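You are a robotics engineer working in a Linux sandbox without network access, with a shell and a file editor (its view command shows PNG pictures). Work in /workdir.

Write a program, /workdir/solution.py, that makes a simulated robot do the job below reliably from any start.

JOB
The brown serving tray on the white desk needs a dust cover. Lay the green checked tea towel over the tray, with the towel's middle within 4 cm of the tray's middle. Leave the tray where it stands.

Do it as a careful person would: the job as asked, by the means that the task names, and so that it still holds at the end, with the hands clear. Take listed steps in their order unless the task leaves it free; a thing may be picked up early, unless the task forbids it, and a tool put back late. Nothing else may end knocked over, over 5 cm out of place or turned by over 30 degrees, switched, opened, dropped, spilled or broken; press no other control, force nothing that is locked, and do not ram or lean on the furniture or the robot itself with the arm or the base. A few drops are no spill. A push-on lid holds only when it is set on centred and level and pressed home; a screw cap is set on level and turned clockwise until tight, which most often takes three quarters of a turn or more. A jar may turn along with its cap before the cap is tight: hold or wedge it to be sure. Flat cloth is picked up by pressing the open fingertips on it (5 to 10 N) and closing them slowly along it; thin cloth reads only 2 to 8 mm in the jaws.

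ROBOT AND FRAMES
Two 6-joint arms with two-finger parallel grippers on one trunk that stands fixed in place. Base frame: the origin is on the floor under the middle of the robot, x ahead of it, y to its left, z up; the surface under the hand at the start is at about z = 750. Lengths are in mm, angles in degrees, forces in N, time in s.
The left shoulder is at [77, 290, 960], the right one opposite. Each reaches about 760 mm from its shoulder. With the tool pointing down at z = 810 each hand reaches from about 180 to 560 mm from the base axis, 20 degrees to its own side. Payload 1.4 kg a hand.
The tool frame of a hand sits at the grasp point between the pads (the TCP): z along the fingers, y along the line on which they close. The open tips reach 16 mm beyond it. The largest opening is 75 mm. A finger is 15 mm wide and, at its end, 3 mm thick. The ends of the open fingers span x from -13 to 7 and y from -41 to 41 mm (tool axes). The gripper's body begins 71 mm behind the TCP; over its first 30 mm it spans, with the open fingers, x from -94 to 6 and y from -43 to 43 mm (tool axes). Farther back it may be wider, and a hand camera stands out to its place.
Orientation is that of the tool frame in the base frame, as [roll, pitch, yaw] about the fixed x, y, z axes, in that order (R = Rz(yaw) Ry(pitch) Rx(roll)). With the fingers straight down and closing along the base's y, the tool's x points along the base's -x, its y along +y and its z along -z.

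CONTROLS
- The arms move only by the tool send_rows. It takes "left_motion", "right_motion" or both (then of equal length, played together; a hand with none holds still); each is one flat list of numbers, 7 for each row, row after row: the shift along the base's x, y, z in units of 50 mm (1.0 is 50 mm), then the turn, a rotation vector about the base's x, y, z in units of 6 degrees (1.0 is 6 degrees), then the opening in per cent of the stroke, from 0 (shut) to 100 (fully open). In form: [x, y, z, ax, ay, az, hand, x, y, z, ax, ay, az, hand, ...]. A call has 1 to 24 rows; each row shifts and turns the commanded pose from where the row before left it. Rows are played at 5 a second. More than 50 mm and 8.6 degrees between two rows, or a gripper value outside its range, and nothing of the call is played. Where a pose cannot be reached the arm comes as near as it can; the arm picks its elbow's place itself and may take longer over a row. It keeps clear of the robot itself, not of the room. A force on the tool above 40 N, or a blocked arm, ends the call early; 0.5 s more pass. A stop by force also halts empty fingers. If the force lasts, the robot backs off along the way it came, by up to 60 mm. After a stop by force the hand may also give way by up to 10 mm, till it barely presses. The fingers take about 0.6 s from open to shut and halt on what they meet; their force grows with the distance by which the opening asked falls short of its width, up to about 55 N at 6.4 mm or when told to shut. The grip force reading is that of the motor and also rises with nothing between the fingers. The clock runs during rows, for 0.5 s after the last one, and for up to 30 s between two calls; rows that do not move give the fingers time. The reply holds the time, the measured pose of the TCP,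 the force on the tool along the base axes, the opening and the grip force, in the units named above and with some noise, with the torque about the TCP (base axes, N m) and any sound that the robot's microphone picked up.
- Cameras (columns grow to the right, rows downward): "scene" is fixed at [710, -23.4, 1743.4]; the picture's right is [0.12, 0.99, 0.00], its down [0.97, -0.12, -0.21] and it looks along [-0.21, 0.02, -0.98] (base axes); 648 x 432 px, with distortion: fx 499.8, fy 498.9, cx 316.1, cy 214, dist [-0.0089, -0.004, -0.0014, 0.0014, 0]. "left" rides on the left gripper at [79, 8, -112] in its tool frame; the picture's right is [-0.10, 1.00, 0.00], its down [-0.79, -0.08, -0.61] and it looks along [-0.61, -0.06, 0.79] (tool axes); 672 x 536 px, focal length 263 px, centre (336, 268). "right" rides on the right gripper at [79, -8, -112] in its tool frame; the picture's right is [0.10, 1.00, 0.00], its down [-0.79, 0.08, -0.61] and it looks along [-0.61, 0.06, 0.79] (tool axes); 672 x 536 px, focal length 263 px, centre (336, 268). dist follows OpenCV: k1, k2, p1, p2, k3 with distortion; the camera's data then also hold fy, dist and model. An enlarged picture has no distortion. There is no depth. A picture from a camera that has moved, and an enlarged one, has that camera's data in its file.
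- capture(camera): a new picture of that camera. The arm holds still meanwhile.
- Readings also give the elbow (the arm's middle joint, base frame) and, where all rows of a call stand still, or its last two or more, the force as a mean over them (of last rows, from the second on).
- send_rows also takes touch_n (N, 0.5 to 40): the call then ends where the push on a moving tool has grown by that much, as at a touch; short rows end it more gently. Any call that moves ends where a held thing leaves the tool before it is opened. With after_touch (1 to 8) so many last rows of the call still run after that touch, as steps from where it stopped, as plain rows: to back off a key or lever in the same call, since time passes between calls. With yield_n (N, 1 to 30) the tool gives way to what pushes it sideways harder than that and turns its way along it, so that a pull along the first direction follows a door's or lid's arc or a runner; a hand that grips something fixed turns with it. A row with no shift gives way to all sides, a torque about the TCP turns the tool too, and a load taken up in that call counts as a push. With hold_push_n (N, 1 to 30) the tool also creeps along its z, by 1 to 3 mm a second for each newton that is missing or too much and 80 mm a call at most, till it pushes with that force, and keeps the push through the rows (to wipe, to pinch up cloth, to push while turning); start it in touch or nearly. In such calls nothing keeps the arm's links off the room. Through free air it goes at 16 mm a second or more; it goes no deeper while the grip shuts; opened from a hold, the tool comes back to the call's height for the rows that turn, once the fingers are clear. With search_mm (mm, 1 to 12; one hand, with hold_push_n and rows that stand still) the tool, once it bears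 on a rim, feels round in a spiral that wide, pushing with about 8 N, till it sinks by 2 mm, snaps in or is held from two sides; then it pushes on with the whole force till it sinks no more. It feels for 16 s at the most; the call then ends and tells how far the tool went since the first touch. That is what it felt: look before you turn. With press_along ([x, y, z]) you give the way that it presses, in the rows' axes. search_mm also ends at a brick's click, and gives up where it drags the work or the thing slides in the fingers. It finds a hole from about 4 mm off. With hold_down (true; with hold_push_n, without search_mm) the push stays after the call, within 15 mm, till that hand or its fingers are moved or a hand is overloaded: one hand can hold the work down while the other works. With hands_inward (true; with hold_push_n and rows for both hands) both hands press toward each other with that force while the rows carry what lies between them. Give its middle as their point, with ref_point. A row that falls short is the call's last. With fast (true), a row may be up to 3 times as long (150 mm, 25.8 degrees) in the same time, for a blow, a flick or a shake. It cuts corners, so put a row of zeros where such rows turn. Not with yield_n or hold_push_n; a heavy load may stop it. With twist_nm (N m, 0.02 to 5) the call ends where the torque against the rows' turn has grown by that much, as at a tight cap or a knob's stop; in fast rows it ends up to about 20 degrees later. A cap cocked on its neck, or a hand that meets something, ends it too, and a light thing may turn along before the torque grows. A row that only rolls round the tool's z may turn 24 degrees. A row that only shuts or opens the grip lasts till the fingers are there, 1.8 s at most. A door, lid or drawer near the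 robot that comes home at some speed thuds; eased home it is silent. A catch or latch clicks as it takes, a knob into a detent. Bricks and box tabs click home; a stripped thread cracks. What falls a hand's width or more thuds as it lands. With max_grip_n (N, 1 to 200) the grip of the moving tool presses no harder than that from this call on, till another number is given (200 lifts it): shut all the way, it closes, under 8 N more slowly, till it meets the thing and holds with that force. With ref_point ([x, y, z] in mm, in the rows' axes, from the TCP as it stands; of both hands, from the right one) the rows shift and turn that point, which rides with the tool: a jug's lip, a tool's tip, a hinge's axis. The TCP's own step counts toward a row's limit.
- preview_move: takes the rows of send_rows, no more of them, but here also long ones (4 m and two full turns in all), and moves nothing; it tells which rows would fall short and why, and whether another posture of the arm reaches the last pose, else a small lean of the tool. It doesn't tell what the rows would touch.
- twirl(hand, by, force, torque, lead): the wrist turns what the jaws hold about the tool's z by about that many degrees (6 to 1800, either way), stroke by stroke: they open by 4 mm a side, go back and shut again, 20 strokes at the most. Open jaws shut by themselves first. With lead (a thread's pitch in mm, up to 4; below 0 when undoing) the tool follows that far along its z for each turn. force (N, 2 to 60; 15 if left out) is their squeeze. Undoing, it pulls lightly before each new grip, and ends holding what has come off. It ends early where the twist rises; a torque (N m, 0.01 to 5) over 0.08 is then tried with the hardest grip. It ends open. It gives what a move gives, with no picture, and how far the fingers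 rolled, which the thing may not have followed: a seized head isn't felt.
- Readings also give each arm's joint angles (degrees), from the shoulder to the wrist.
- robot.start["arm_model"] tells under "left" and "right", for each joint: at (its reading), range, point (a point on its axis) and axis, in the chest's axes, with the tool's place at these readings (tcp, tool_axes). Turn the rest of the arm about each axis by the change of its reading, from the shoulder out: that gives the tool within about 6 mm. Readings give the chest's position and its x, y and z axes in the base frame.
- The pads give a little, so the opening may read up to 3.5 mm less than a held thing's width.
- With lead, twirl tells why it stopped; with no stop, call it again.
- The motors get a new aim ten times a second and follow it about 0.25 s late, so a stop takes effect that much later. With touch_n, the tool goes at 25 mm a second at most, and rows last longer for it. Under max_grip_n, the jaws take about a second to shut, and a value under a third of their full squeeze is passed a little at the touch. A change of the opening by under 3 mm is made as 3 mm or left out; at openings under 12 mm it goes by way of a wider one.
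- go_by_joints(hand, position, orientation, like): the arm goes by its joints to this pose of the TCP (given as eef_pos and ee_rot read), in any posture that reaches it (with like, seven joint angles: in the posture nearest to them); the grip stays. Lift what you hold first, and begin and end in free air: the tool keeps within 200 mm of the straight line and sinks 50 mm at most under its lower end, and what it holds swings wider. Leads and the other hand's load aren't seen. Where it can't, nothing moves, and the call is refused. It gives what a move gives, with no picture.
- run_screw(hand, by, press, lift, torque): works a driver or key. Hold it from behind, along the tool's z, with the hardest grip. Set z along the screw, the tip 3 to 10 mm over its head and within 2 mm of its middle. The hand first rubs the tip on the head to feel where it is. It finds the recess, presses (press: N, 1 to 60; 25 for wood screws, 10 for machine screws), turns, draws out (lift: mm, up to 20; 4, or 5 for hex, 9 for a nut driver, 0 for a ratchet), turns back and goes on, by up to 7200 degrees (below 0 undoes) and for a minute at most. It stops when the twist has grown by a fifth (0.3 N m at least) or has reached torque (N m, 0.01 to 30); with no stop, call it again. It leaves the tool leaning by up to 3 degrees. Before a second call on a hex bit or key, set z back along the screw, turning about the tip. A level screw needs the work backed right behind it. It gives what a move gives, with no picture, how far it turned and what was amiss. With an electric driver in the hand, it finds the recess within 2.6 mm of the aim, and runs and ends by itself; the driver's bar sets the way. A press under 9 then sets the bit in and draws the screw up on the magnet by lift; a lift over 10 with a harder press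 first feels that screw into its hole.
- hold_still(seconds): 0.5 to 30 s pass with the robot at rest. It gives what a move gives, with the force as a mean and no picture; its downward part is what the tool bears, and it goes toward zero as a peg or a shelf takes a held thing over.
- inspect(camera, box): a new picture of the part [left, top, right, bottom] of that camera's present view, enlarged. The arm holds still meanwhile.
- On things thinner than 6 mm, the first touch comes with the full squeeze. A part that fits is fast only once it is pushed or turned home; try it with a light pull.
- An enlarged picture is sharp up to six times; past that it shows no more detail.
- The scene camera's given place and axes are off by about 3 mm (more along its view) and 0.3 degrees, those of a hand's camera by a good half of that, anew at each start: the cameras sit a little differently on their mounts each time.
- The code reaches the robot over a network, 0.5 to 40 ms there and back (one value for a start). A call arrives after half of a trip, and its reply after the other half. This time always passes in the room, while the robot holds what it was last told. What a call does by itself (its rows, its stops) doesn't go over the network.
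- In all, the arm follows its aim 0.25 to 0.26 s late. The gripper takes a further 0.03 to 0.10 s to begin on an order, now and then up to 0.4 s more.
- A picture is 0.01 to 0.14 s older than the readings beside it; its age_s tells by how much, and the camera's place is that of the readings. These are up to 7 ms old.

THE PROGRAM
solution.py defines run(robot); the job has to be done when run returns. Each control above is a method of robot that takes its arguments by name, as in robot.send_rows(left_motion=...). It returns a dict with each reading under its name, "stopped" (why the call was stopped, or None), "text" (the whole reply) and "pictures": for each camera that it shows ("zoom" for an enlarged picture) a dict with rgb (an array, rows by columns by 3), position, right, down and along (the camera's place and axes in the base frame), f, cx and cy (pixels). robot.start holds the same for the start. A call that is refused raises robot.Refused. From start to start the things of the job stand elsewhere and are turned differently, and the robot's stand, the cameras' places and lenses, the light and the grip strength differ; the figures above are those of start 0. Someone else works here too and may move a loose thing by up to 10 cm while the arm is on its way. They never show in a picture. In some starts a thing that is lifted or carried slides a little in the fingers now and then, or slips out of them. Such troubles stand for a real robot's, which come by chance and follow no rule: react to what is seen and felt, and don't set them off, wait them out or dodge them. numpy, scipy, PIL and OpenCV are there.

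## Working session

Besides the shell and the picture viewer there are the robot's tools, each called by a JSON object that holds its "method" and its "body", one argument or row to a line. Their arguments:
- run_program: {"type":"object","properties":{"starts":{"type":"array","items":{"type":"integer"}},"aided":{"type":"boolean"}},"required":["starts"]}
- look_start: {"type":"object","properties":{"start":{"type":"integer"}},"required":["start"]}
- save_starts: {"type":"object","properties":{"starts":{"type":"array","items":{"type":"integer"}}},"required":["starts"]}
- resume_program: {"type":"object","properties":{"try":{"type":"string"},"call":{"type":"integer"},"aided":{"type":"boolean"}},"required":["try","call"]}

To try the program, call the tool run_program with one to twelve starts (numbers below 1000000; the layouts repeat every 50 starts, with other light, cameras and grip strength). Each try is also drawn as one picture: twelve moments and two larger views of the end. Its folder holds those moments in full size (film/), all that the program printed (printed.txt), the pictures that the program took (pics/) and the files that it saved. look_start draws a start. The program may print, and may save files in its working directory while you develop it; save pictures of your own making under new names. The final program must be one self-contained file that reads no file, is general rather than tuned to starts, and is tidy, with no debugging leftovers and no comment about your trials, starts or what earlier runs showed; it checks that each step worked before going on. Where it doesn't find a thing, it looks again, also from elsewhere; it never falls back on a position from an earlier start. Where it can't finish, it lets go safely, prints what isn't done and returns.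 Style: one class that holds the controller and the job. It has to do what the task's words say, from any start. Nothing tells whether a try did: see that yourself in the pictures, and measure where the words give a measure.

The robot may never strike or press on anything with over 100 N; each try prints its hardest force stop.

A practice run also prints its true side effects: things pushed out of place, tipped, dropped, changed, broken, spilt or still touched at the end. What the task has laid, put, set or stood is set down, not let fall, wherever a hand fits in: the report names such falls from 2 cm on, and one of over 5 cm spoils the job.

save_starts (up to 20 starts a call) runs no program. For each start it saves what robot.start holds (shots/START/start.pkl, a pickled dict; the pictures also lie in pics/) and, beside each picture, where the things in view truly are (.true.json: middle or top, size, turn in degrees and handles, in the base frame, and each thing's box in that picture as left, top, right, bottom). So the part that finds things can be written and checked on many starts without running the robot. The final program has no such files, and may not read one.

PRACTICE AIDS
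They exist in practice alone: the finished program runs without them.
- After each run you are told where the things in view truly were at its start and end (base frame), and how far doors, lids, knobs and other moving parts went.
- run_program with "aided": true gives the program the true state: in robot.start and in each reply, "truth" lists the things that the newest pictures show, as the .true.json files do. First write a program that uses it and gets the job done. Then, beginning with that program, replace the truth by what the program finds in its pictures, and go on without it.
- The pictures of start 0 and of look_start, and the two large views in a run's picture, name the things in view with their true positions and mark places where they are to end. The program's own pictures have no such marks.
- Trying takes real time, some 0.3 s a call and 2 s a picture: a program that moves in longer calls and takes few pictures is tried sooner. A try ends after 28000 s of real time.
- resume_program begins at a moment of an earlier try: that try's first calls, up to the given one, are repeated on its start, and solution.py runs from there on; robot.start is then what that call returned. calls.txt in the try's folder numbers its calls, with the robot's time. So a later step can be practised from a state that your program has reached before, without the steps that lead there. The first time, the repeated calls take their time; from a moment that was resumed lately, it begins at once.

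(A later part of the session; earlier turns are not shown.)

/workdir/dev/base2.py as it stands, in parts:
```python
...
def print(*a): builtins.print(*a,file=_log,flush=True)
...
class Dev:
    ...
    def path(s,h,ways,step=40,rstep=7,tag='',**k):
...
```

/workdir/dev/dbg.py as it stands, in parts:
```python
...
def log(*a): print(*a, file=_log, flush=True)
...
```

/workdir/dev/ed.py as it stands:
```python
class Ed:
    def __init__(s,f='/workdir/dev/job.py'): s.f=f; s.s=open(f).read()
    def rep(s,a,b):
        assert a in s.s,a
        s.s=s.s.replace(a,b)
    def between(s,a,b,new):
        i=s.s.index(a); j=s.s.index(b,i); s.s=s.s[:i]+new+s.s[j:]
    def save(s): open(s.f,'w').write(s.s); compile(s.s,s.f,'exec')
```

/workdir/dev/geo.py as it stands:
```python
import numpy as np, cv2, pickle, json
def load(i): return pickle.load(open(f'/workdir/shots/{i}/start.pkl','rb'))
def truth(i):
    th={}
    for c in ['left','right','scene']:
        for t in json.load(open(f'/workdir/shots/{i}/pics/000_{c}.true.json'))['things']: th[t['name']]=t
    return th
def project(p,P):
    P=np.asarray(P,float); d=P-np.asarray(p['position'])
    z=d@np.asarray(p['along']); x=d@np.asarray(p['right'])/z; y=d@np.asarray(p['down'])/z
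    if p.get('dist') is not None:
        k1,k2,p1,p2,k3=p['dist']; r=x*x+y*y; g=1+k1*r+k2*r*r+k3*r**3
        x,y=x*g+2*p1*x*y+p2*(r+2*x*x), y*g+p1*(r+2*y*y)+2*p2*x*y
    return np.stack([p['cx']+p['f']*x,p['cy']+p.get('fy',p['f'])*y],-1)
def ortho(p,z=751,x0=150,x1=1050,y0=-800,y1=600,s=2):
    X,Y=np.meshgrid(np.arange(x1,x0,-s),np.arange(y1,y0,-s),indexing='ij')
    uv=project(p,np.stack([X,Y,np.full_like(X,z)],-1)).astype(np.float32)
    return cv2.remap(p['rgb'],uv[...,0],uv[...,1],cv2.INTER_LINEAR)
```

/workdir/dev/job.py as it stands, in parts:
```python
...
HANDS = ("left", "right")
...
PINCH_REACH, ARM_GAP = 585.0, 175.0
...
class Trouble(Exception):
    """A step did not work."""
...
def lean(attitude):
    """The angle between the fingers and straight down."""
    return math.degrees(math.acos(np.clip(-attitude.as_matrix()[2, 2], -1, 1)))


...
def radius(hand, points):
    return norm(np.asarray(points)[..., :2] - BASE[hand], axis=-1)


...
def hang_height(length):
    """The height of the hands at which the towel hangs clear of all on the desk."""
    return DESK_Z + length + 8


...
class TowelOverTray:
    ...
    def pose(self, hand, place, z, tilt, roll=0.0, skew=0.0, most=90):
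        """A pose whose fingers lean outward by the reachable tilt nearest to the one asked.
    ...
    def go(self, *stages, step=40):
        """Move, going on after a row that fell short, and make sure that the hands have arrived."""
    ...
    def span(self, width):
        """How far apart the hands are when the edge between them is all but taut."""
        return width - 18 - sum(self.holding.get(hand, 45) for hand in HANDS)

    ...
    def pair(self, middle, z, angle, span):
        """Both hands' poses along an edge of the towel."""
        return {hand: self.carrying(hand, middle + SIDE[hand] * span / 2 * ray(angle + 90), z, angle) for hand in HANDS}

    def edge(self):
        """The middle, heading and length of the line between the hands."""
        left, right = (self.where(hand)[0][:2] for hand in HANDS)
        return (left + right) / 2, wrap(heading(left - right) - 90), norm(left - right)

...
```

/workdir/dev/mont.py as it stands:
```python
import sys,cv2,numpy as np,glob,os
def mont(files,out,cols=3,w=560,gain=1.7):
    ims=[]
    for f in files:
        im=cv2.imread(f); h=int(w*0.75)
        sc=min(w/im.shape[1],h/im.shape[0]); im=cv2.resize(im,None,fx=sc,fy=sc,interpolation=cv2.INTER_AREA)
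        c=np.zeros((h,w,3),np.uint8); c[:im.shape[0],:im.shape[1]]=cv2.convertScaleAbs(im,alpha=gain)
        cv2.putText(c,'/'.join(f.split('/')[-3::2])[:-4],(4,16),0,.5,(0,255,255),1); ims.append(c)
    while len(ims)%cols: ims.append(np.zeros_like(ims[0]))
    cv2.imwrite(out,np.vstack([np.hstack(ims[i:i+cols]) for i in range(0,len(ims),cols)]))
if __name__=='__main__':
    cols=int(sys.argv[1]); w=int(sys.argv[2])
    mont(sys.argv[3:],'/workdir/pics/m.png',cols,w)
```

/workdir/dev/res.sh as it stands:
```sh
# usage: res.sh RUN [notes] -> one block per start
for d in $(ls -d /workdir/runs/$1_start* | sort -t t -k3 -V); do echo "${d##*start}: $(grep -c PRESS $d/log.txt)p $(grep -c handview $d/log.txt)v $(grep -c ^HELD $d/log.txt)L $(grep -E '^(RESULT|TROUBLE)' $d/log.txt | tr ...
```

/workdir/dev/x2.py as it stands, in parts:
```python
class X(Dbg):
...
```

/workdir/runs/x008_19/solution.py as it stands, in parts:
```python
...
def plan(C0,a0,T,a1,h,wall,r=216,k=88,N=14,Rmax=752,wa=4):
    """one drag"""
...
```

```bash
cd /workdir && H=1 bash dev/res.sh 023 2 | sed 's/HELD seen//; s/ L1.*//' | cut -c1-110; python3 dev/fin.py 023 4; grep -v -E "let_go|park" runs/023_start110/log.txt | tail -24 | cut -c1-200
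```

```text
101: 3p 5v 4L seen [-10. -11.] cov 0.98 spr 0.80 true [ -6. -12.] |13| open 0.77 al/ac -12,-5
 [-9. 10.] cov 0.94 spr 0.81 true [-6. -9.] |11| open 0.67 al/ac -10,-3
 [-11.   2.] cov 0.96 spr 0.76 true [ 0. -3.] |3| open 0.69 al/ac -2,-2
 [ -8. -18.] cov 0.97 spr 0.82 true [-10. -14.] |17| open 0.74 al/ac -17,-4
 [-13. -11.] cov 0.96 spr 0.80 true [ -8. -14.] |16| open 0.73 al/ac -15,-6
103: 4p 7v 4L seen [-17.  -1.] cov 0.91 spr 0.78 true [-15.  -4.] |16| open 0.8 al/ac -16,-10
 [-18.  -6.] cov 0.89 spr 0.73 true [-15.  -6.] |16| open 0.74 al/ac -16,-12
 [-14.  -4.] cov 0.90 spr 0.75 true [-14.  -5.] |15| open 0.76 al/ac -15,-11
 [-21.  -3.] cov 0.88 spr 0.75 true [-17.  -5.] |18| open 0.76 al/ac -18,-10
 [-16.   1.] cov 0.90 spr 0.77 true [-14.  -4.] |15| open 0.79 al/ac -15,-10
104: 3p 7v 4L seen [-13.  15.] cov 0.98 spr 0.76 true [-14.   1.] |14| open 0.75 al/ac -14,-0
 [ 8. 24.] cov 0.99 spr 0.78 true [-3.  4.] |5| open 0.68 al/ac -3,4
 [10. 14.] cov 0.97 spr 0.76 true [2. 3.] |4| open 0.67 al/ac 2,3
 [-12.  23.] cov 0.96 spr 0.79 true [-18.   2.] |18| open 0.73 al/ac -18,0
 [-8. 21.] cov 0.98 spr 0.80 true [-15.   2.] |15| open 0.74 al/ac -15,1
106: 3p 5v 4L seen [-12.  -4.] cov 0.96 spr 0.71 true [-10.   5.] |11| open 0.72 al/ac -1,-11
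 [-24.  -5.] cov 0.92 spr 0.73 true [-11.  -1.] |11| open 0.68 al/ac -5,-15
 [-17.   3.] cov 0.95 spr 0.69 true [ 0. 12.] |12| open 0.64 al/ac 11,-10
 [-28.   0.] cov 0.90 spr 0.70 true [-14.  -5.] |15| open 0.67 al/ac -10,-17
 [-22.  -2.] cov 0.93 spr 0.72 true [-12.   3.] |12| open 0.68 al/ac -4,-11
110: 1p 2v 0L TROUBLE an arm did not get where it was sent;
  NOTE right: row 3 (row 3: the arm is stretched; short by 11.0 mm and 3.0 degrees) [-37.9, -12.8, 0.0, 110.7,
  NOTE right: row 1 (row 1: the arm is stretched; short by 11.0 mm and 3.0 degrees) [-37.9, -12.8, 0.0, 110.6,
111: 2p 4v 4L seen [  8. -16.] cov 0.99 spr 0.76 true [ 16. -28.] |32| open 0.73 al/ac -13,-29 S-1 n5 run375 t
 [ 2. -8.] cov 0.97 spr 0.79 true [  9. -19.] |21| open 0.73 al/ac -7,-20 S-1 n5 run375 tow0
 [-17. -10.] cov 0.97 spr 0.78 true [ -4. -18.] |18| open 0.69 al/ac 6,-18 S-1 n5 run375 tow0
 [ 10. -19.] cov 0.96 spr 0.79 true [ 23. -32.] |39| open 0.73 al/ac -20,-34 S-1 n5 run375 tow0
 [  3. -14.] cov 0.97 spr 0.78 true [ 16. -28.] |32| open 0.72 al/ac -13,-29 S-1 n5 run375 tow0
119: 3p 4v 4L seen [-12.  -4.] cov 0.95 spr 0.89 true [-16.  -4.] |16| open 0.91 al/ac -11,-10
 [-10.  -2.] cov 0.93 spr 0.82 true [-10.   0.] |10| open 0.81 al/ac -5,-7
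 [-14.  -2.] cov 0.81 spr 0.73 true [2. 8.] |8| open 0.7 al/ac 9,-3
 [-24.  -6.] cov 0.91 spr 0.84 true [-27.  -6.] |28| open 0.84 al/ac -23,-9
 [-24.  -8.] cov 0.88 spr 0.82 true [-22.  -5.] |23| open 0.81 al/ac -18,-9
121: 3p 5v 4L seen [-12.   8.] cov 0.99 spr 0.80 true [-16.   6.] |17| open 0.81 al/ac -15,-3
 [-16.   8.] cov 0.97 spr 0.78 true [-16.   7.] |17| open 0.76 al/ac -15,-2
 [-15.   6.] cov 0.95 spr 0.76 true [-7.  9.] |11| open 0.71 al/ac -6,-0
 [-22.   7.] cov 0.96 spr 0.81 true [-25.   4.] |25| open 0.8 al/ac -25,-4
 [-21.  12.] cov 0.94 spr 0.77 true [-20.   5.] |21| open 0.73 al/ac -19,-3
123: 3p 4v 4L seen [-20.  -3.] cov 0.95 spr 0.88 true [-24.  -4.] |24| open 0.9 al/ac -14,-10
 [-11.   1.] cov 0.95 spr 0.82 true [-17.  -2.] |17| open 0.78 al/ac -7,-9
 [-22.  -7.] cov 0.90 spr 0.79 true [-17.  -1.] |17| open 0.72 al/ac -7,-8
 [-22.   4.] cov 0.94 spr 0.84 true [-31.  -4.] |31| open 0.81 al/ac -21,-9
 [-20.   0.] cov 0.94 spr 0.86 true [-30.  -3.] |30| open 0.81 al/ac -20,-8
135: 3p 5v 4L seen [-11.   6.] cov 1.00 spr 0.87 true [-14.   8.] |16| open 0.82 al/ac -15,-6
 [-4. -2.] cov 0.99 spr 0.85 true [-10.   1.] |10| open 0.78 al/ac -7,-7
 [-4.  1.] cov 1.00 spr 0.83 true [-4. -1.] |4| open 0.73 al/ac -2,-4
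 [-11.   6.] cov 1.00 spr 0.84 true [-17.  10.] |20| open 0.77 al/ac -19,-7
 [-6.  3.] cov 1.00 spr 0.86 true [-13.   9.] |16| open 0.79 al/ac -15,-4
139: 2p 2v 4L seen [22. 15.] cov 0.99 spr 0.79 true [12. 14.] |18| open 0.81 al/ac -11,-1 S-1 n20 run370 tow0;
 [ 1. 11.] cov 0.99 spr 0.78 true [-5. 10.] |11| open 0.75 al/ac 6,1 S-1 n20 run370 tow0
 [-1. 12.] cov 0.99 spr 0.78 true [-8. 13.] |15| open 0.74 al/ac 8,5 S-1 n20 run370 tow0
 [18. 16.] cov 0.99 spr 0.83 true [16. 15.] |22| open 0.81 al/ac -15,-1 S-1 n20 run370 tow0
 [16. 14.] cov 0.99 spr 0.82 true [13. 14.] |19| open 0.8 al/ac -12,-1 S-1 n20 run370 tow0
  NOTE left: row 3 (row 3: the arm would meet the robot's body; short by 0.0 mm and 0.0 degrees) [-16.4, 13.9,
146: 4p 9v 4L seen [-17. -10.] cov 0.87 spr 0.71 true [ -4. -16.] |16| open 0.73 al/ac -11,-12
 [-14.  -9.] cov 0.88 spr 0.72 true [ -2. -15.] |15| open 0.69 al/ac -9,-12
 [-14.  -9.] cov 0.88 spr 0.71 true [ 9. -8.] |12| open 0.65 al/ac 4,-11
 [-17. -13.] cov 0.86 spr 0.73 true [ -6. -21.] |22| open 0.71 al/ac -16,-15
 [-19.  -9.] cov 0.86 spr 0.73 true [ -7. -14.] |16| open 0.7 al/ac -13,-9
  NOTE left: row 4 (row 4: the arm would meet the robot's body; short by 6.0 mm and 0.0 degrees) [-19.3, 12.7,
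  NOTE left: row 1 (row 1: the arm would meet the robot's body; short by 0.0 mm and 0.0 degrees) [-19.5, 12.8,
  NOTE right hand out of reach, approached as far as the arm can: row 1 (row 1: the arm is stretched; short by 9.0 mm and 3.0 degrees) [-37.9, -12.8, 0.0, 110.5, 71.7, 90.1, -0.3] [61.2, 81.9, 0.0, 18
 touch t=29.4 r [333. 286. 800.] err=[ 0.  0. 21.] F=[ 3.  3. -1.] w=52.1 gf=0.0 tilt=42 J7=-25
  NOTE right hand out of reach, approached as far as the arm can: row 1 (row 1: the arm is stretched; short by 9.0 mm and 3.0 degrees) [-37.9, -12.8, 0.0, 110.5, 71.7, 90.1, -0.3] [61.3, 81.9, 0.0, 18
 touch t=30.1 r [333. 286. 799.] err=[-0.  0. 20.] F=[1. 0. 1.] w=52.1 gf=0.0 tilt=42 J7=-25
  NOTE right hand out of reach, approached as far as the arm can: row 1 (row 1: the arm is stretched; short by 9.0 mm and 3.0 degrees) [-37.9, -12.8, 0.0, 110.5, 71.7, 90.1, -0.3] [61.4, 83.7, 0.0, 16
 touch t=30.8 r [331. 281. 790.] err=[-2. -5. 11.] F=[-1. -4.  2.] w=52.1 gf=0.3 tilt=41 J7=-25
  NOTE right hand out of reach, approached as far as the arm can: row 2 (row 2: the arm is stretched; short by 7.0 mm and 1.0 degrees) [-37.9, -12.8, 0.0, 110.5, 71.7, 90.1, -0.3] [61.6, 83.3, 0.0, 18
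 touch t=31.8 r [330. 280. 784.] err=[-1. -0. 22.] F=[ 2.  3. -2.] w=52.1 gf=0.0 tilt=40 J7=-25
   towel [500, 171, 751] [[287, 307, 752], [300, 12, 751], [716, 35, 754], [698, 332, 752]] open 0.99
  handview right [287.5 297.5] -42 guess [295.  302.5] -42 miss [-7.2  2.1] z 770
PRESS t=35.7 r [329. 288. 777.]  F=[5. 8. 5.] w=12.7 gf=0.2 tilt=46 J7=-25
SHUT t=36.8 r [331. 290. 778.]  F=[3. 5. 5.] w=2.2 gf=52.1 tilt=46 J7=-25
 rise t=38.1 r [320. 264. 781.] err=[-12. -25. -52.] F=[ 0. -0. -2.] w=2.2 gf=52.6 tilt=40 J7=-25
   towel [480, 173, 752] [[297, 282, 760], [290, 8, 751], [705, 55, 754], [659, 350, 752]] open 0.94
corner [295.    7.5] 408 guess [305.  12.] 408 off 5
  NOTE left hand out of reach, approached as far as the arm can: row 5 (row 5: the arm would meet the other arm; short by 4.0 mm and 1.0 degrees) [-6.0, -17.8, 0.0, 125.0, 60.6, 88.1, 0.1] [61.6, 71.0
 touch t=39.7 l [258. 315. 952.] err=[-70. 294. 127.] F=[1. 2. 1.] w=52.9 gf=0.0 tilt=12 J7=0
  NOTE left hand out of reach, approached as far as the arm can: row 1 (row 1: the arm would meet the other arm; short by 12.0 mm and 3.0 degrees) [-4.1, -18.0, 0.0, 125.9, 59.7, 88.0, 0.4] [61.6, 71.
 touch t=40.5 l [259. 308. 949.] err=[-70. 287. 124.] F=[1. 2. 1.] w=52.9 gf=0.1 tilt=13 J7=0
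  NOTE left hand out of reach, approached as far as the arm can: row 1 (row 1: the arm would meet the other arm; short by 16.0 mm and 4.0 degrees) [-4.1, -18.0, 0.0, 125.9, 59.7, 88.0, 0.4] [61.6, 71.
 touch t=41.2 l [259. 308. 949.] err=[-70. 287. 124.] F=[2. 1. 2.] w=52.9 gf=0.0 tilt=13 J7=0
  NOTE left hand out of reach, approached as far as the arm can: row 1 (row 1: the arm would meet the other arm; short by 16.0 mm and 4.0 degrees) [-4.1, -18.0, 0.0, 125.9, 59.7, 88.0, 0.4] [61.6, 71.
 touch t=41.9 l [259. 308. 949.] err=[-70. 287. 124.] F=[1. 1. 2.] w=52.9 gf=0.0 tilt=13 J7=0
TROUBLE an arm did not get where it was sent
```

View /workdir/pics/m.png

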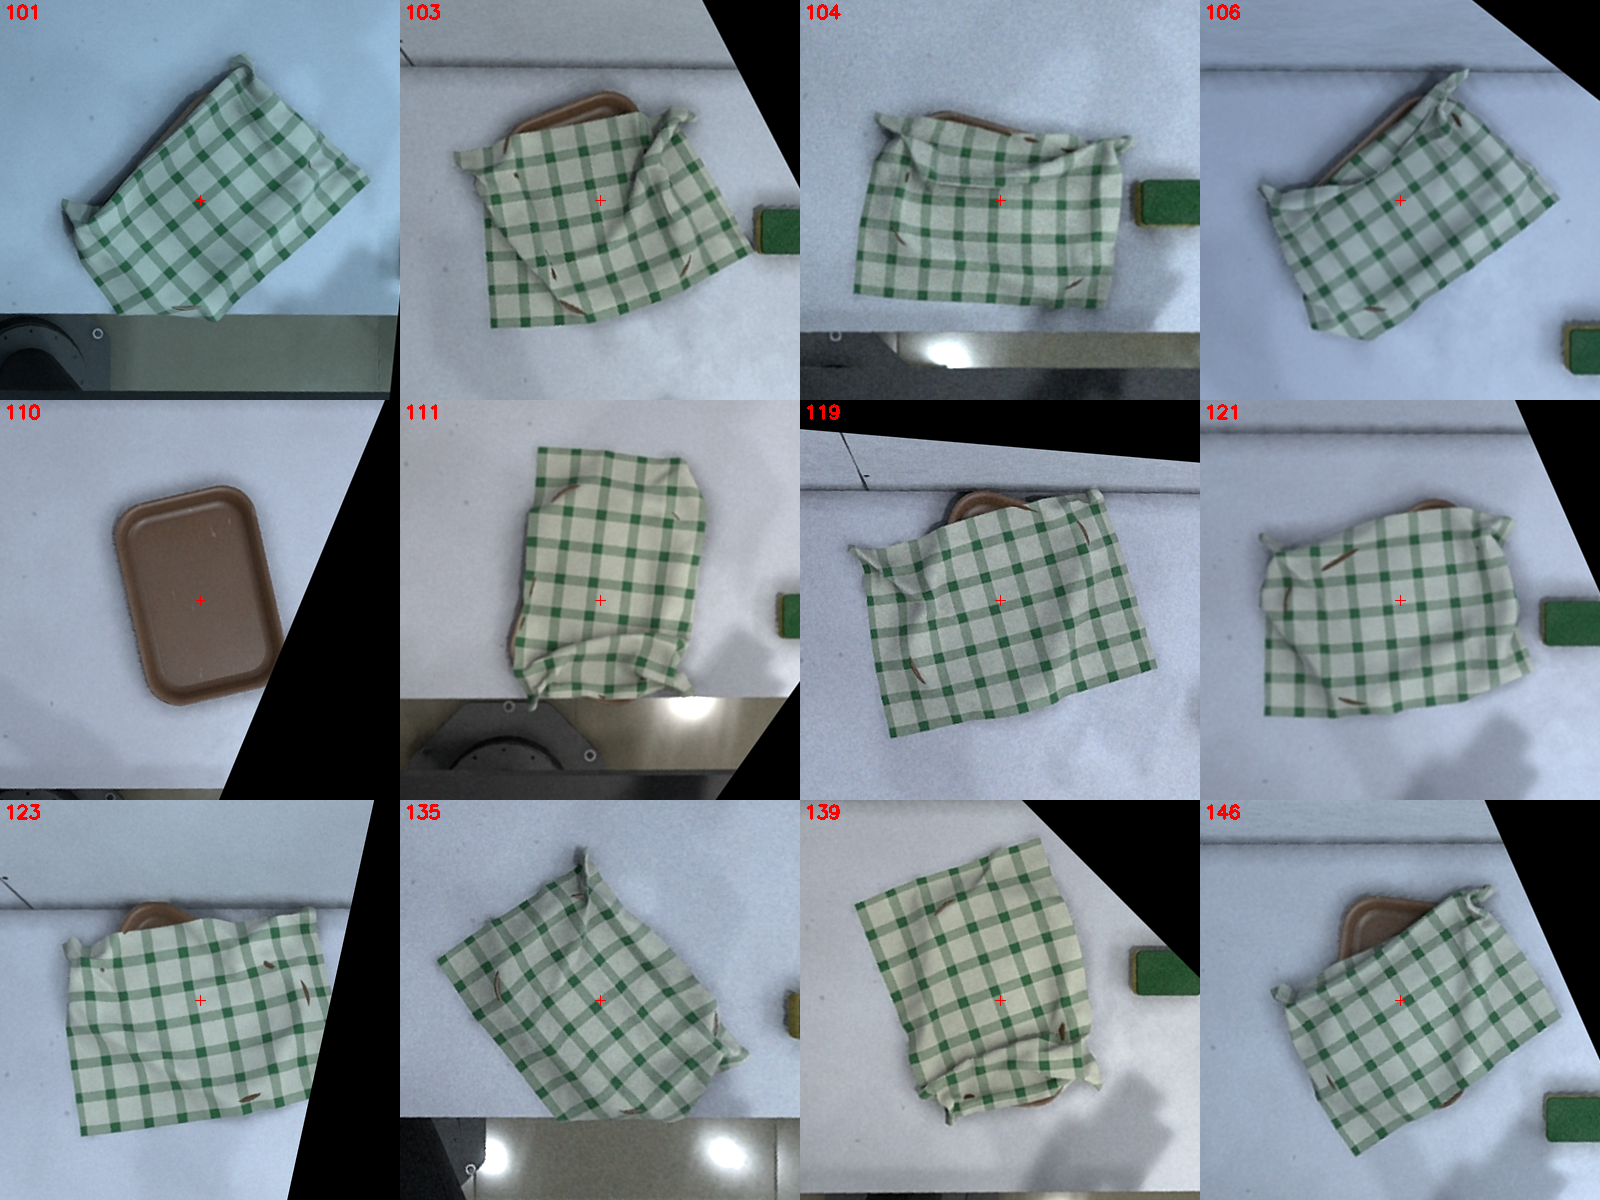

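```bash
cd /workdir && for n in 101 104 106 146 119 123 103 121; do echo $n $(grep -E " lay2 " runs/023_start$n/log.txt | tail -2 | sed -E 's/ lay2 t=[0-9.]+ //; s/err=.*w=/w=/; s/gf=[0-9.]+//' | tr '\n' ' '); done; ls runs/023_start101/film | head -20; python3 - <<'E'
import glob,cv2,numpy as np,json,sys
sys.path.insert(0,'dev'); from geo import truth
ims=[]
for n in (101,104,146,119):
    d=f'runs/023_start{n}'; fs=sorted(glob.glob(d+'/pics/*scene.png')); T=np.array(truth(n%50)['tray']['top'])
    for f in (fs[-5],fs[-2]):
        j=json.load(open(f[:-3]+'json')); im=cv2.imread(f); W=400
        g=np.linspace(-270,270,W); X,Y=np.meshgrid(T[0]+30-g,T[1]-g,indexing='ij'); P=np.dstack([X,Y,np.full(X.shape,780.)])-j['position']
        dep=P@np.array(j['along']); u=j['cx']+j['f']*(P@np.array(j['right']))/dep; v=j['cy']+j.get('fy',j['f'])*(P@np.array(j['down']))/dep
        o=cv2.remap(im,u.astype('f4'),v.astype('f4'),cv2.INTER_CUBIC); ims.append(cv2.convertScaleAbs(o,alpha=190/max(np.percentile(o,90),1)))
cv2.imwrite('pics/m.png',np.vstack([np.hstack(ims[0::2]),np.hstack(ims[1::2])]))
E
```

```text
101 l [391. 29. 811.] w=1.9 tilt=14 J7=74 r [ 603. -221. 812.] w=1.6 tilt=14 J7=-75
104 l [496. -34. 812.] w=2.0 tilt=14 J7=71 r [ 469. -356. 811.] w=2.2 tilt=14 J7=-74
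106 l [ 636. -148. 814.] w=1.8 tilt=63 J7=78 r [ 795. -427. 810.] w=2.1 tilt=78 J7=-79
146 l [555. -55. 807.] w=1.9 tilt=26 J7=76 r [ 717. -332. 806.] w=2.2 tilt=38 J7=-76
119 l [720. 4. 814.] w=2.2 tilt=61 J7=76 r [ 806. -314. 814.] w=1.7 tilt=77 J7=-79
123 l [750. 48. 813.] w=1.8 tilt=69 J7=63 r [ 808. -270. 817.] w=1.5 tilt=79 J7=-79
103 l [685. -76. 815.] w=1.8 tilt=63 J7=78 r [ 769. -385. 814.] w=2.2 tilt=57 J7=-78
121 l [616. -54. 807.] w=1.9 tilt=38 J7=76 r [ 646. -383. 812.] w=2.2 tilt=22 J7=-76
00_0s.png
01_13s.png
02_21s.png
03_39s.png
04_53s.png
05_65s.png
06_78s.png
07_87s.png
08_105s.png
09_124s.png
10_133s.png
11_148s.png
```

View /workdir/pics/m.png

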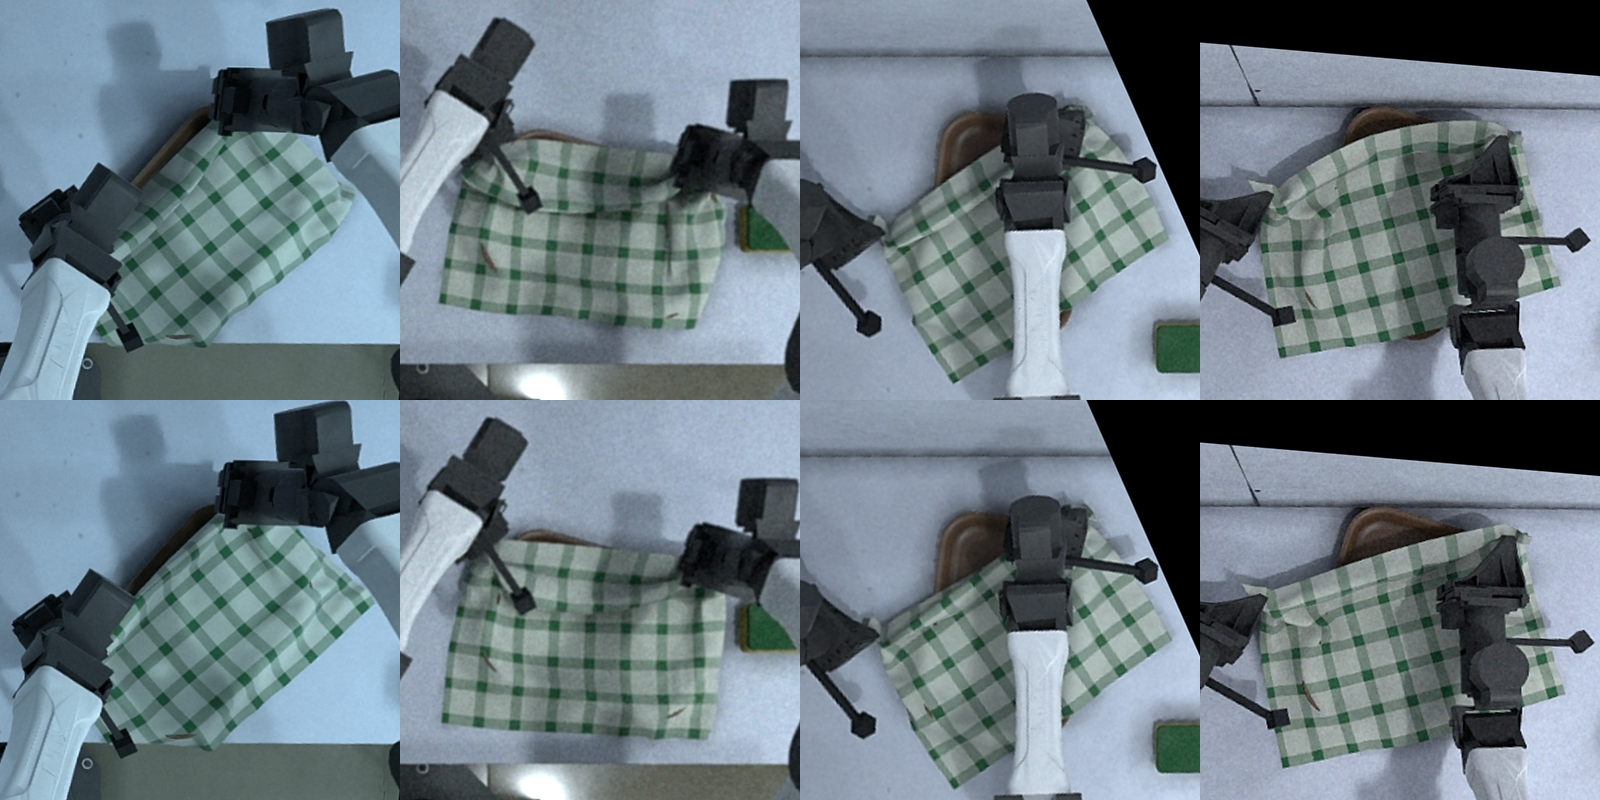

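```bash
cd /workdir && cat > dev/x3.py <<'E'
class X(Dbg):
    def hang(s,plan):
        super().hang(plan)
        log('holding',s.holding,s.twists)
        mid,ang,_=s.edge(); base=s.span(plan.width)
        for extra in (0,20,40,60,80):
            s.go(s.pair(mid,hang_height(plan.length),0,base+extra),step=10)
            s.state.update(s.robot.hold_still(seconds=0.6)); L=s.state
            log('SPAN',round(base+extra),round(s.edge()[2]),np.round(L['left_wrist_force']),np.round(L['right_wrist_force']),L['left_width'],L['right_width'])
            if extra in (0,40,80): s.robot.capture(camera='left'); s.robot.capture(camera='right')
        raise Trouble('end')
E
python3 - <<'E'
import sys; sys.path.insert(0,'dev')
from ed import Ed
e=Ed()
e.rep("""                beyond = sorted(max(radius(hand, spots[hand]) - PINCH_REACH, 0) for hand in HANDS)
""","""                beyond = [max(radius(hand, spots[hand]) - PINCH_REACH, 0) for hand in ("right", "left")]
""")
e.save()
E
cat dev/job.py dev/dbg.py dev/x3.py > solution.py
```

```text
(no output)
```

{"method": "run_program", "body": {
  "starts": [104,101,139],
  "aided": true
}}

```text
start 104: the program ran to its end; ended at 98 s after 75 calls; force stops 0; side effects: towel is still touched; picture: runs/024_start104/film.png
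truly, at the start (base frame, mm): tea towel middle [500.0, 221.0, 751.0], its own corners [[287.0, 357.0, 752.0], [300.0, 62.0, 751.0], [716.0, 85.0, 754.0], [698.0, 382.0, 752.0]], 99% lying open; tray top [404.0, -186.0, 754.0], turned -106.0 degrees; serving tray middle [404.0, -186.0, 761.0], turned -106.0 degrees; sponge middle [400.0, -432.0, 766.0]
truly, at the end (base frame, mm): tea towel middle [430.0, 21.0, 938.0], its own corners [[453.0, -174.0, 803.0], [432.0, -180.0, 1060.0], [474.0, 220.0, 1042.0], [434.0, 222.0, 798.0]], 14% lying open; tray top [404.0, -186.0, 754.0], turned -106.0 degrees; serving tray middle [404.0, -186.0, 761.0], turned -106.0 degrees; sponge middle [400.0, -432.0, 766.0]

start 101: the program ran to its end; ended at 114 s after 85 calls; force stops 0; side effects: towel is still touched; picture: runs/024_start101/film.png
truly, at the start (base frame, mm): tea towel middle [550.0, 221.0, 751.0], its own corners [[337.0, 357.0, 752.0], [350.0, 62.0, 751.0], [766.0, 85.0, 754.0], [748.0, 382.0, 752.0]], 99% lying open; tray top [434.0, -147.0, 754.0], turned -41.0 degrees; serving tray middle [434.0, -147.0, 761.0], turned -41.0 degrees; sponge middle [346.0, -500.0, 766.0]
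truly, at the end (base frame, mm): tea towel middle [434.0, 35.0, 941.0], its own corners [[471.0, -157.0, 799.0], [470.0, -174.0, 1041.0], [485.0, 227.0, 1046.0], [453.0, 226.0, 808.0]], 17% lying open; tray top [434.0, -147.0, 754.0], turned -41.0 degrees; serving tray middle [434.0, -147.0, 761.0], turned -41.0 degrees

start 139: the program ran to its end; ended at 66 s after 42 calls; force stops 0; side effects: towel is still touched; picture: runs/024_start139/film.png
truly, at the start (base frame, mm): tea towel middle [500.0, 271.0, 751.0], its own corners [[287.0, 407.0, 752.0], [300.0, 112.0, 751.0], [716.0, 135.0, 754.0], [698.0, 432.0, 752.0]], 99% lying open; tray top [498.0, -202.0, 754.0], turned -3.0 degrees; serving tray middle [498.0, -202.0, 761.0], turned -3.0 degrees
truly, at the end (base frame, mm): tea towel middle [462.0, 64.0, 998.0], its own corners [[439.0, 151.0, 1148.0], [432.0, -76.0, 1156.0], [479.0, -88.0, 800.0], [453.0, 206.0, 790.0]], 7% lying open; tray top [498.0, -202.0, 754.0], turned -3.0 degrees; serving tray middle [498.0, -202.0, 761.0], turned -3.0 degrees
```

```bash
cd /workdir && grep -hE "SPAN|holding" runs/024_start{104,101,139}/log.txt | sed 's/np.float64//g' | cut -c1-140; python3 dev/mont.py 6 266 $(for n in 104 101 139; do ls runs/024_start$n/pics/*left.png | tail -3; ls runs/024_start$n/pics/*right.png | tail -3; done)
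```

```text
holding {'right': (46.79430225554025), 'left': (46.93428553353077)} {'left': 48.1462548983299, 'right': 118.62679032312874}
SPAN 306 306 [ 2. -1.  1.] [-2. -2. -3.] 2.1 2.4
SPAN 326 322 [ 0. -1. -1.] [ 1.  2. -0.] 2.1 2.4
SPAN 346 338 [ 2. -2.  0.] [2. 3. 2.] 2.1 2.4
SPAN 366 347 [ 3. -4.  3.] [2. 5. 1.] 2.1 2.4
SPAN 386 356 [ 3. -8.  2.] [1. 8. 2.] 2.1 2.4
holding {'right': (47.11281681611875), 'left': (51.72250520597553)} {'left': 45.62027059936123, 'right': 108.1056246446838}
SPAN 301 300 [ 3. -2.  2.] [-4. -1. -2.] 1.6 1.6
SPAN 321 319 [ 2. -0.  2.] [3. 3. 1.] 1.6 1.6
SPAN 341 340 [ 3. -0.  1.] [2. 2. 1.] 1.6 1.6
SPAN 361 355 [ 1. -2.  0.] [3. 4. 2.] 1.6 1.6
SPAN 381 364 [-1. -4. -0.] [2. 5. 2.] 1.6 1.6
holding {'left': (39.40414802454451), 'right': (48.19397429498553)} {'left': 4.858823512452717, 'right': 50.422326703195836}
SPAN 190 188 [ 1. -0.  4.] [4. 3. 5.] 2.2 2.1
SPAN 210 207 [ 2. -2.  3.] [3. 3. 4.] 2.2 2.1
SPAN 230 217 [ 3. -4.  4.] [-6.  1. -4.] 2.2 2.1
SPAN 250 222 [ 2. -5.  2.] [-1.  5.  1.] 2.2 2.1
SPAN 270 228 [  5. -10.   3.] [ 2. 12.  4.] 2.2 2.1
```

View /workdir/pics/m.png

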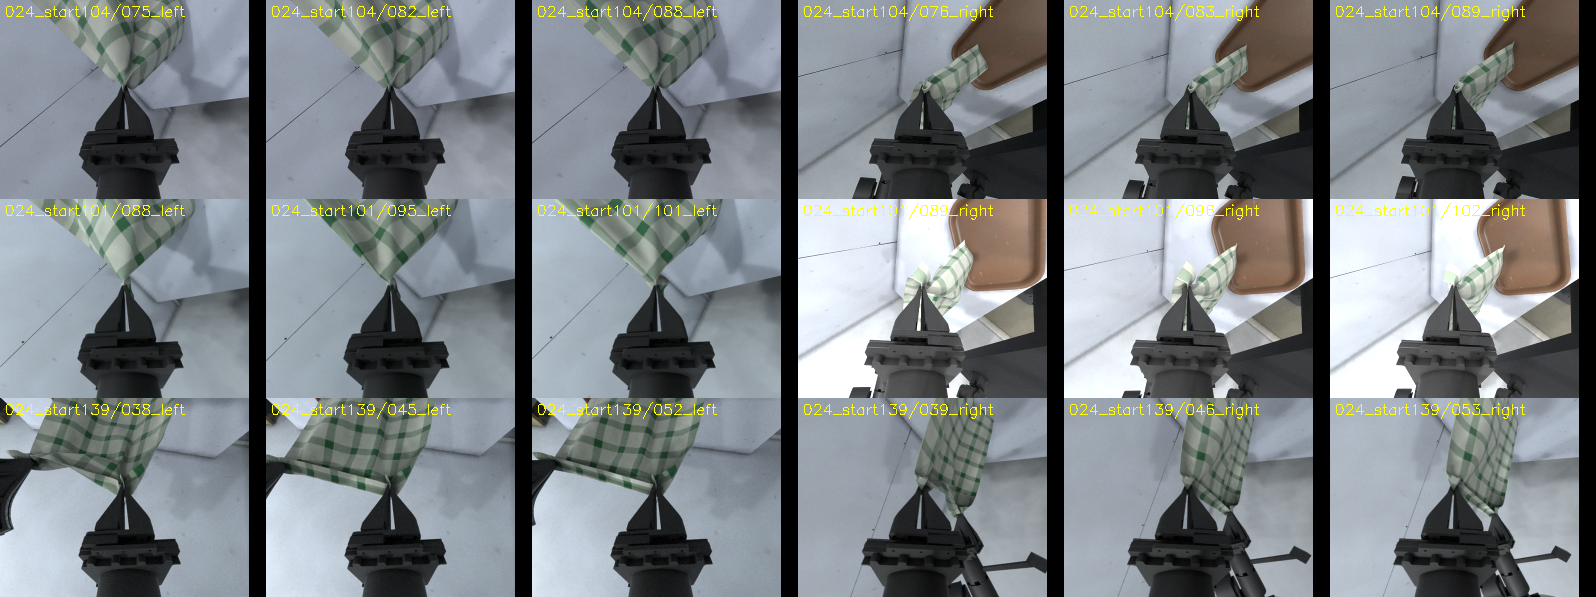

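```bash
cd /workdir
python3 - <<'E'
import sys; sys.path.insert(0,'dev')
from geo import load
m=load(0)['arm_model']['left']
print({k:(v if k!='joints' else None) for k,v in m.items()} if isinstance(m,dict) and 0 else '')
import json
js=m['joints'] if 'joints' in m else m
for j in js: print(j if not isinstance(js,dict) else (j,js[j]))
E
```

```text
('at', [30.84, 15.19, 0.0, 83.92, 80.58, 89.59, 30.67])
('range', [[-148.0, 173.0], [-88.0, 118.0], [0.0, 0.0], [2.0, 175.0], [-88.0, 88.0], [2.0, 178.0], [-118.0, 118.0]])
('point', [[60.0, 300.0, -40.9], [77.2, 289.7, 0.0], [77.2, 289.7, 0.0], [136.6, 254.3, 254.8], [352.4, 125.4, 275.2], [386.7, 105.0, 201.4], [352.8, 124.9, 165.9]])
('axis', [[0.0, 0.0, -1.0], [0.5126, 0.8586, 0.0], [0.0, 0.0, 0.0], [0.5126, 0.8586, 0.0], [0.5126, 0.8586, 0.0], [0.8586, -0.5126, 0.0054], [-0.001, 0.0089, 1.0]])
('slides', [False, False, False, False, False, False, False])
('tcp', [308.9, 123.9, 34.9])
('tool_axes', [[-1.0, 0.0028, -0.001], [0.0028, 1.0, -0.0088], [0.001, -0.0089, -1.0]])
```

```bash
cd /workdir && python3 - <<'E'
import sys; sys.path.insert(0,'dev')
from job import *
class R: start={}
j=TowelOverTray(R())
for sk in (-17,-45,-62):
  print(sk,end=': ')
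  for r in range(500,620,10):
    print(r, round(lean(j.pose('left',(60+r,300),764,20,skew=sk,most=60)[1])), end=' | ')
  print()
E
for n in 101 103 104 106 119 121 123 135 146; do grep -E "^SHUT" runs/023_start$n/log.txt | sed -E 's/SHUT t=[0-9.]+ //; s/F=.*w=/w=/; s/gf=[0-9.]+//; s/J7.*//' | tr '\n' ' '; echo; done
```

```text
-17: 500 20 | 510 20 | 520 20 | 530 20 | 540 20 | 550 20 | 560 20 | 570 24 | 580 26 | 590 28 | 600 30 | 610 34 | 
-45: 500 20 | 510 20 | 520 20 | 530 20 | 540 20 | 550 22 | 560 24 | 570 28 | 580 32 | 590 34 | 600 38 | 610 42 | 
-62: 500 20 | 510 20 | 520 20 | 530 20 | 540 22 | 550 26 | 560 32 | 570 38 | 580 44 | 590 52 | 600 58 | 610 60 | 
l [362. 323. 764.]  w=2.5  tilt=24  r [365. 123. 770.]  w=1.6  tilt=25  l [560. 152. 765.]  w=2.2  tilt=26  
l [358. 277. 769.]  w=2.2  tilt=22  r [367.  62. 765.]  w=2.2  tilt=25  l [527.  34. 770.]  w=0.0  tilt=25  l [537.  64. 770.]  w=1.8  tilt=25  
l [308. 327. 770.]  w=2.1  tilt=15  r [314. 122. 772.]  w=2.2  tilt=27  l [579.  96. 774.]  w=2.0  tilt=25  
l [362. 271. 766.]  w=2.1  tilt=23  r [377.  56. 762.]  w=2.4  tilt=25  l [502.  44. 766.]  w=1.8  tilt=26  
l [363. 272. 764.]  w=2.2  tilt=24  r [377.  54. 761.]  w=1.7  tilt=26  l [507.  46. 764.]  w=2.2  tilt=25  
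l [304. 328. 765.]  w=2.2  tilt=14  r [301. 127. 777.]  w=2.2  tilt=24  l [594. 108. 762.]  w=1.9  tilt=28  
l [350. 375. 764.]  w=2.1  tilt=23  r [384. 140. 763.]  w=1.5  tilt=26  l [581. 151. 764.]  w=1.8  tilt=25  
l [370. 276. 768.]  w=2.2  tilt=24  r [376.  73. 768.]  w=2.2  tilt=26  l [512.  43. 770.]  w=1.9  tilt=25  
l [290. 382. 769.]  w=1.9  tilt=15  r [315. 172. 774.]  w=5.9  tilt=27  l [612. 152. 768.]  w=0.0  tilt=27  l [620. 133. 768.]  w=1.9  tilt=31  
```

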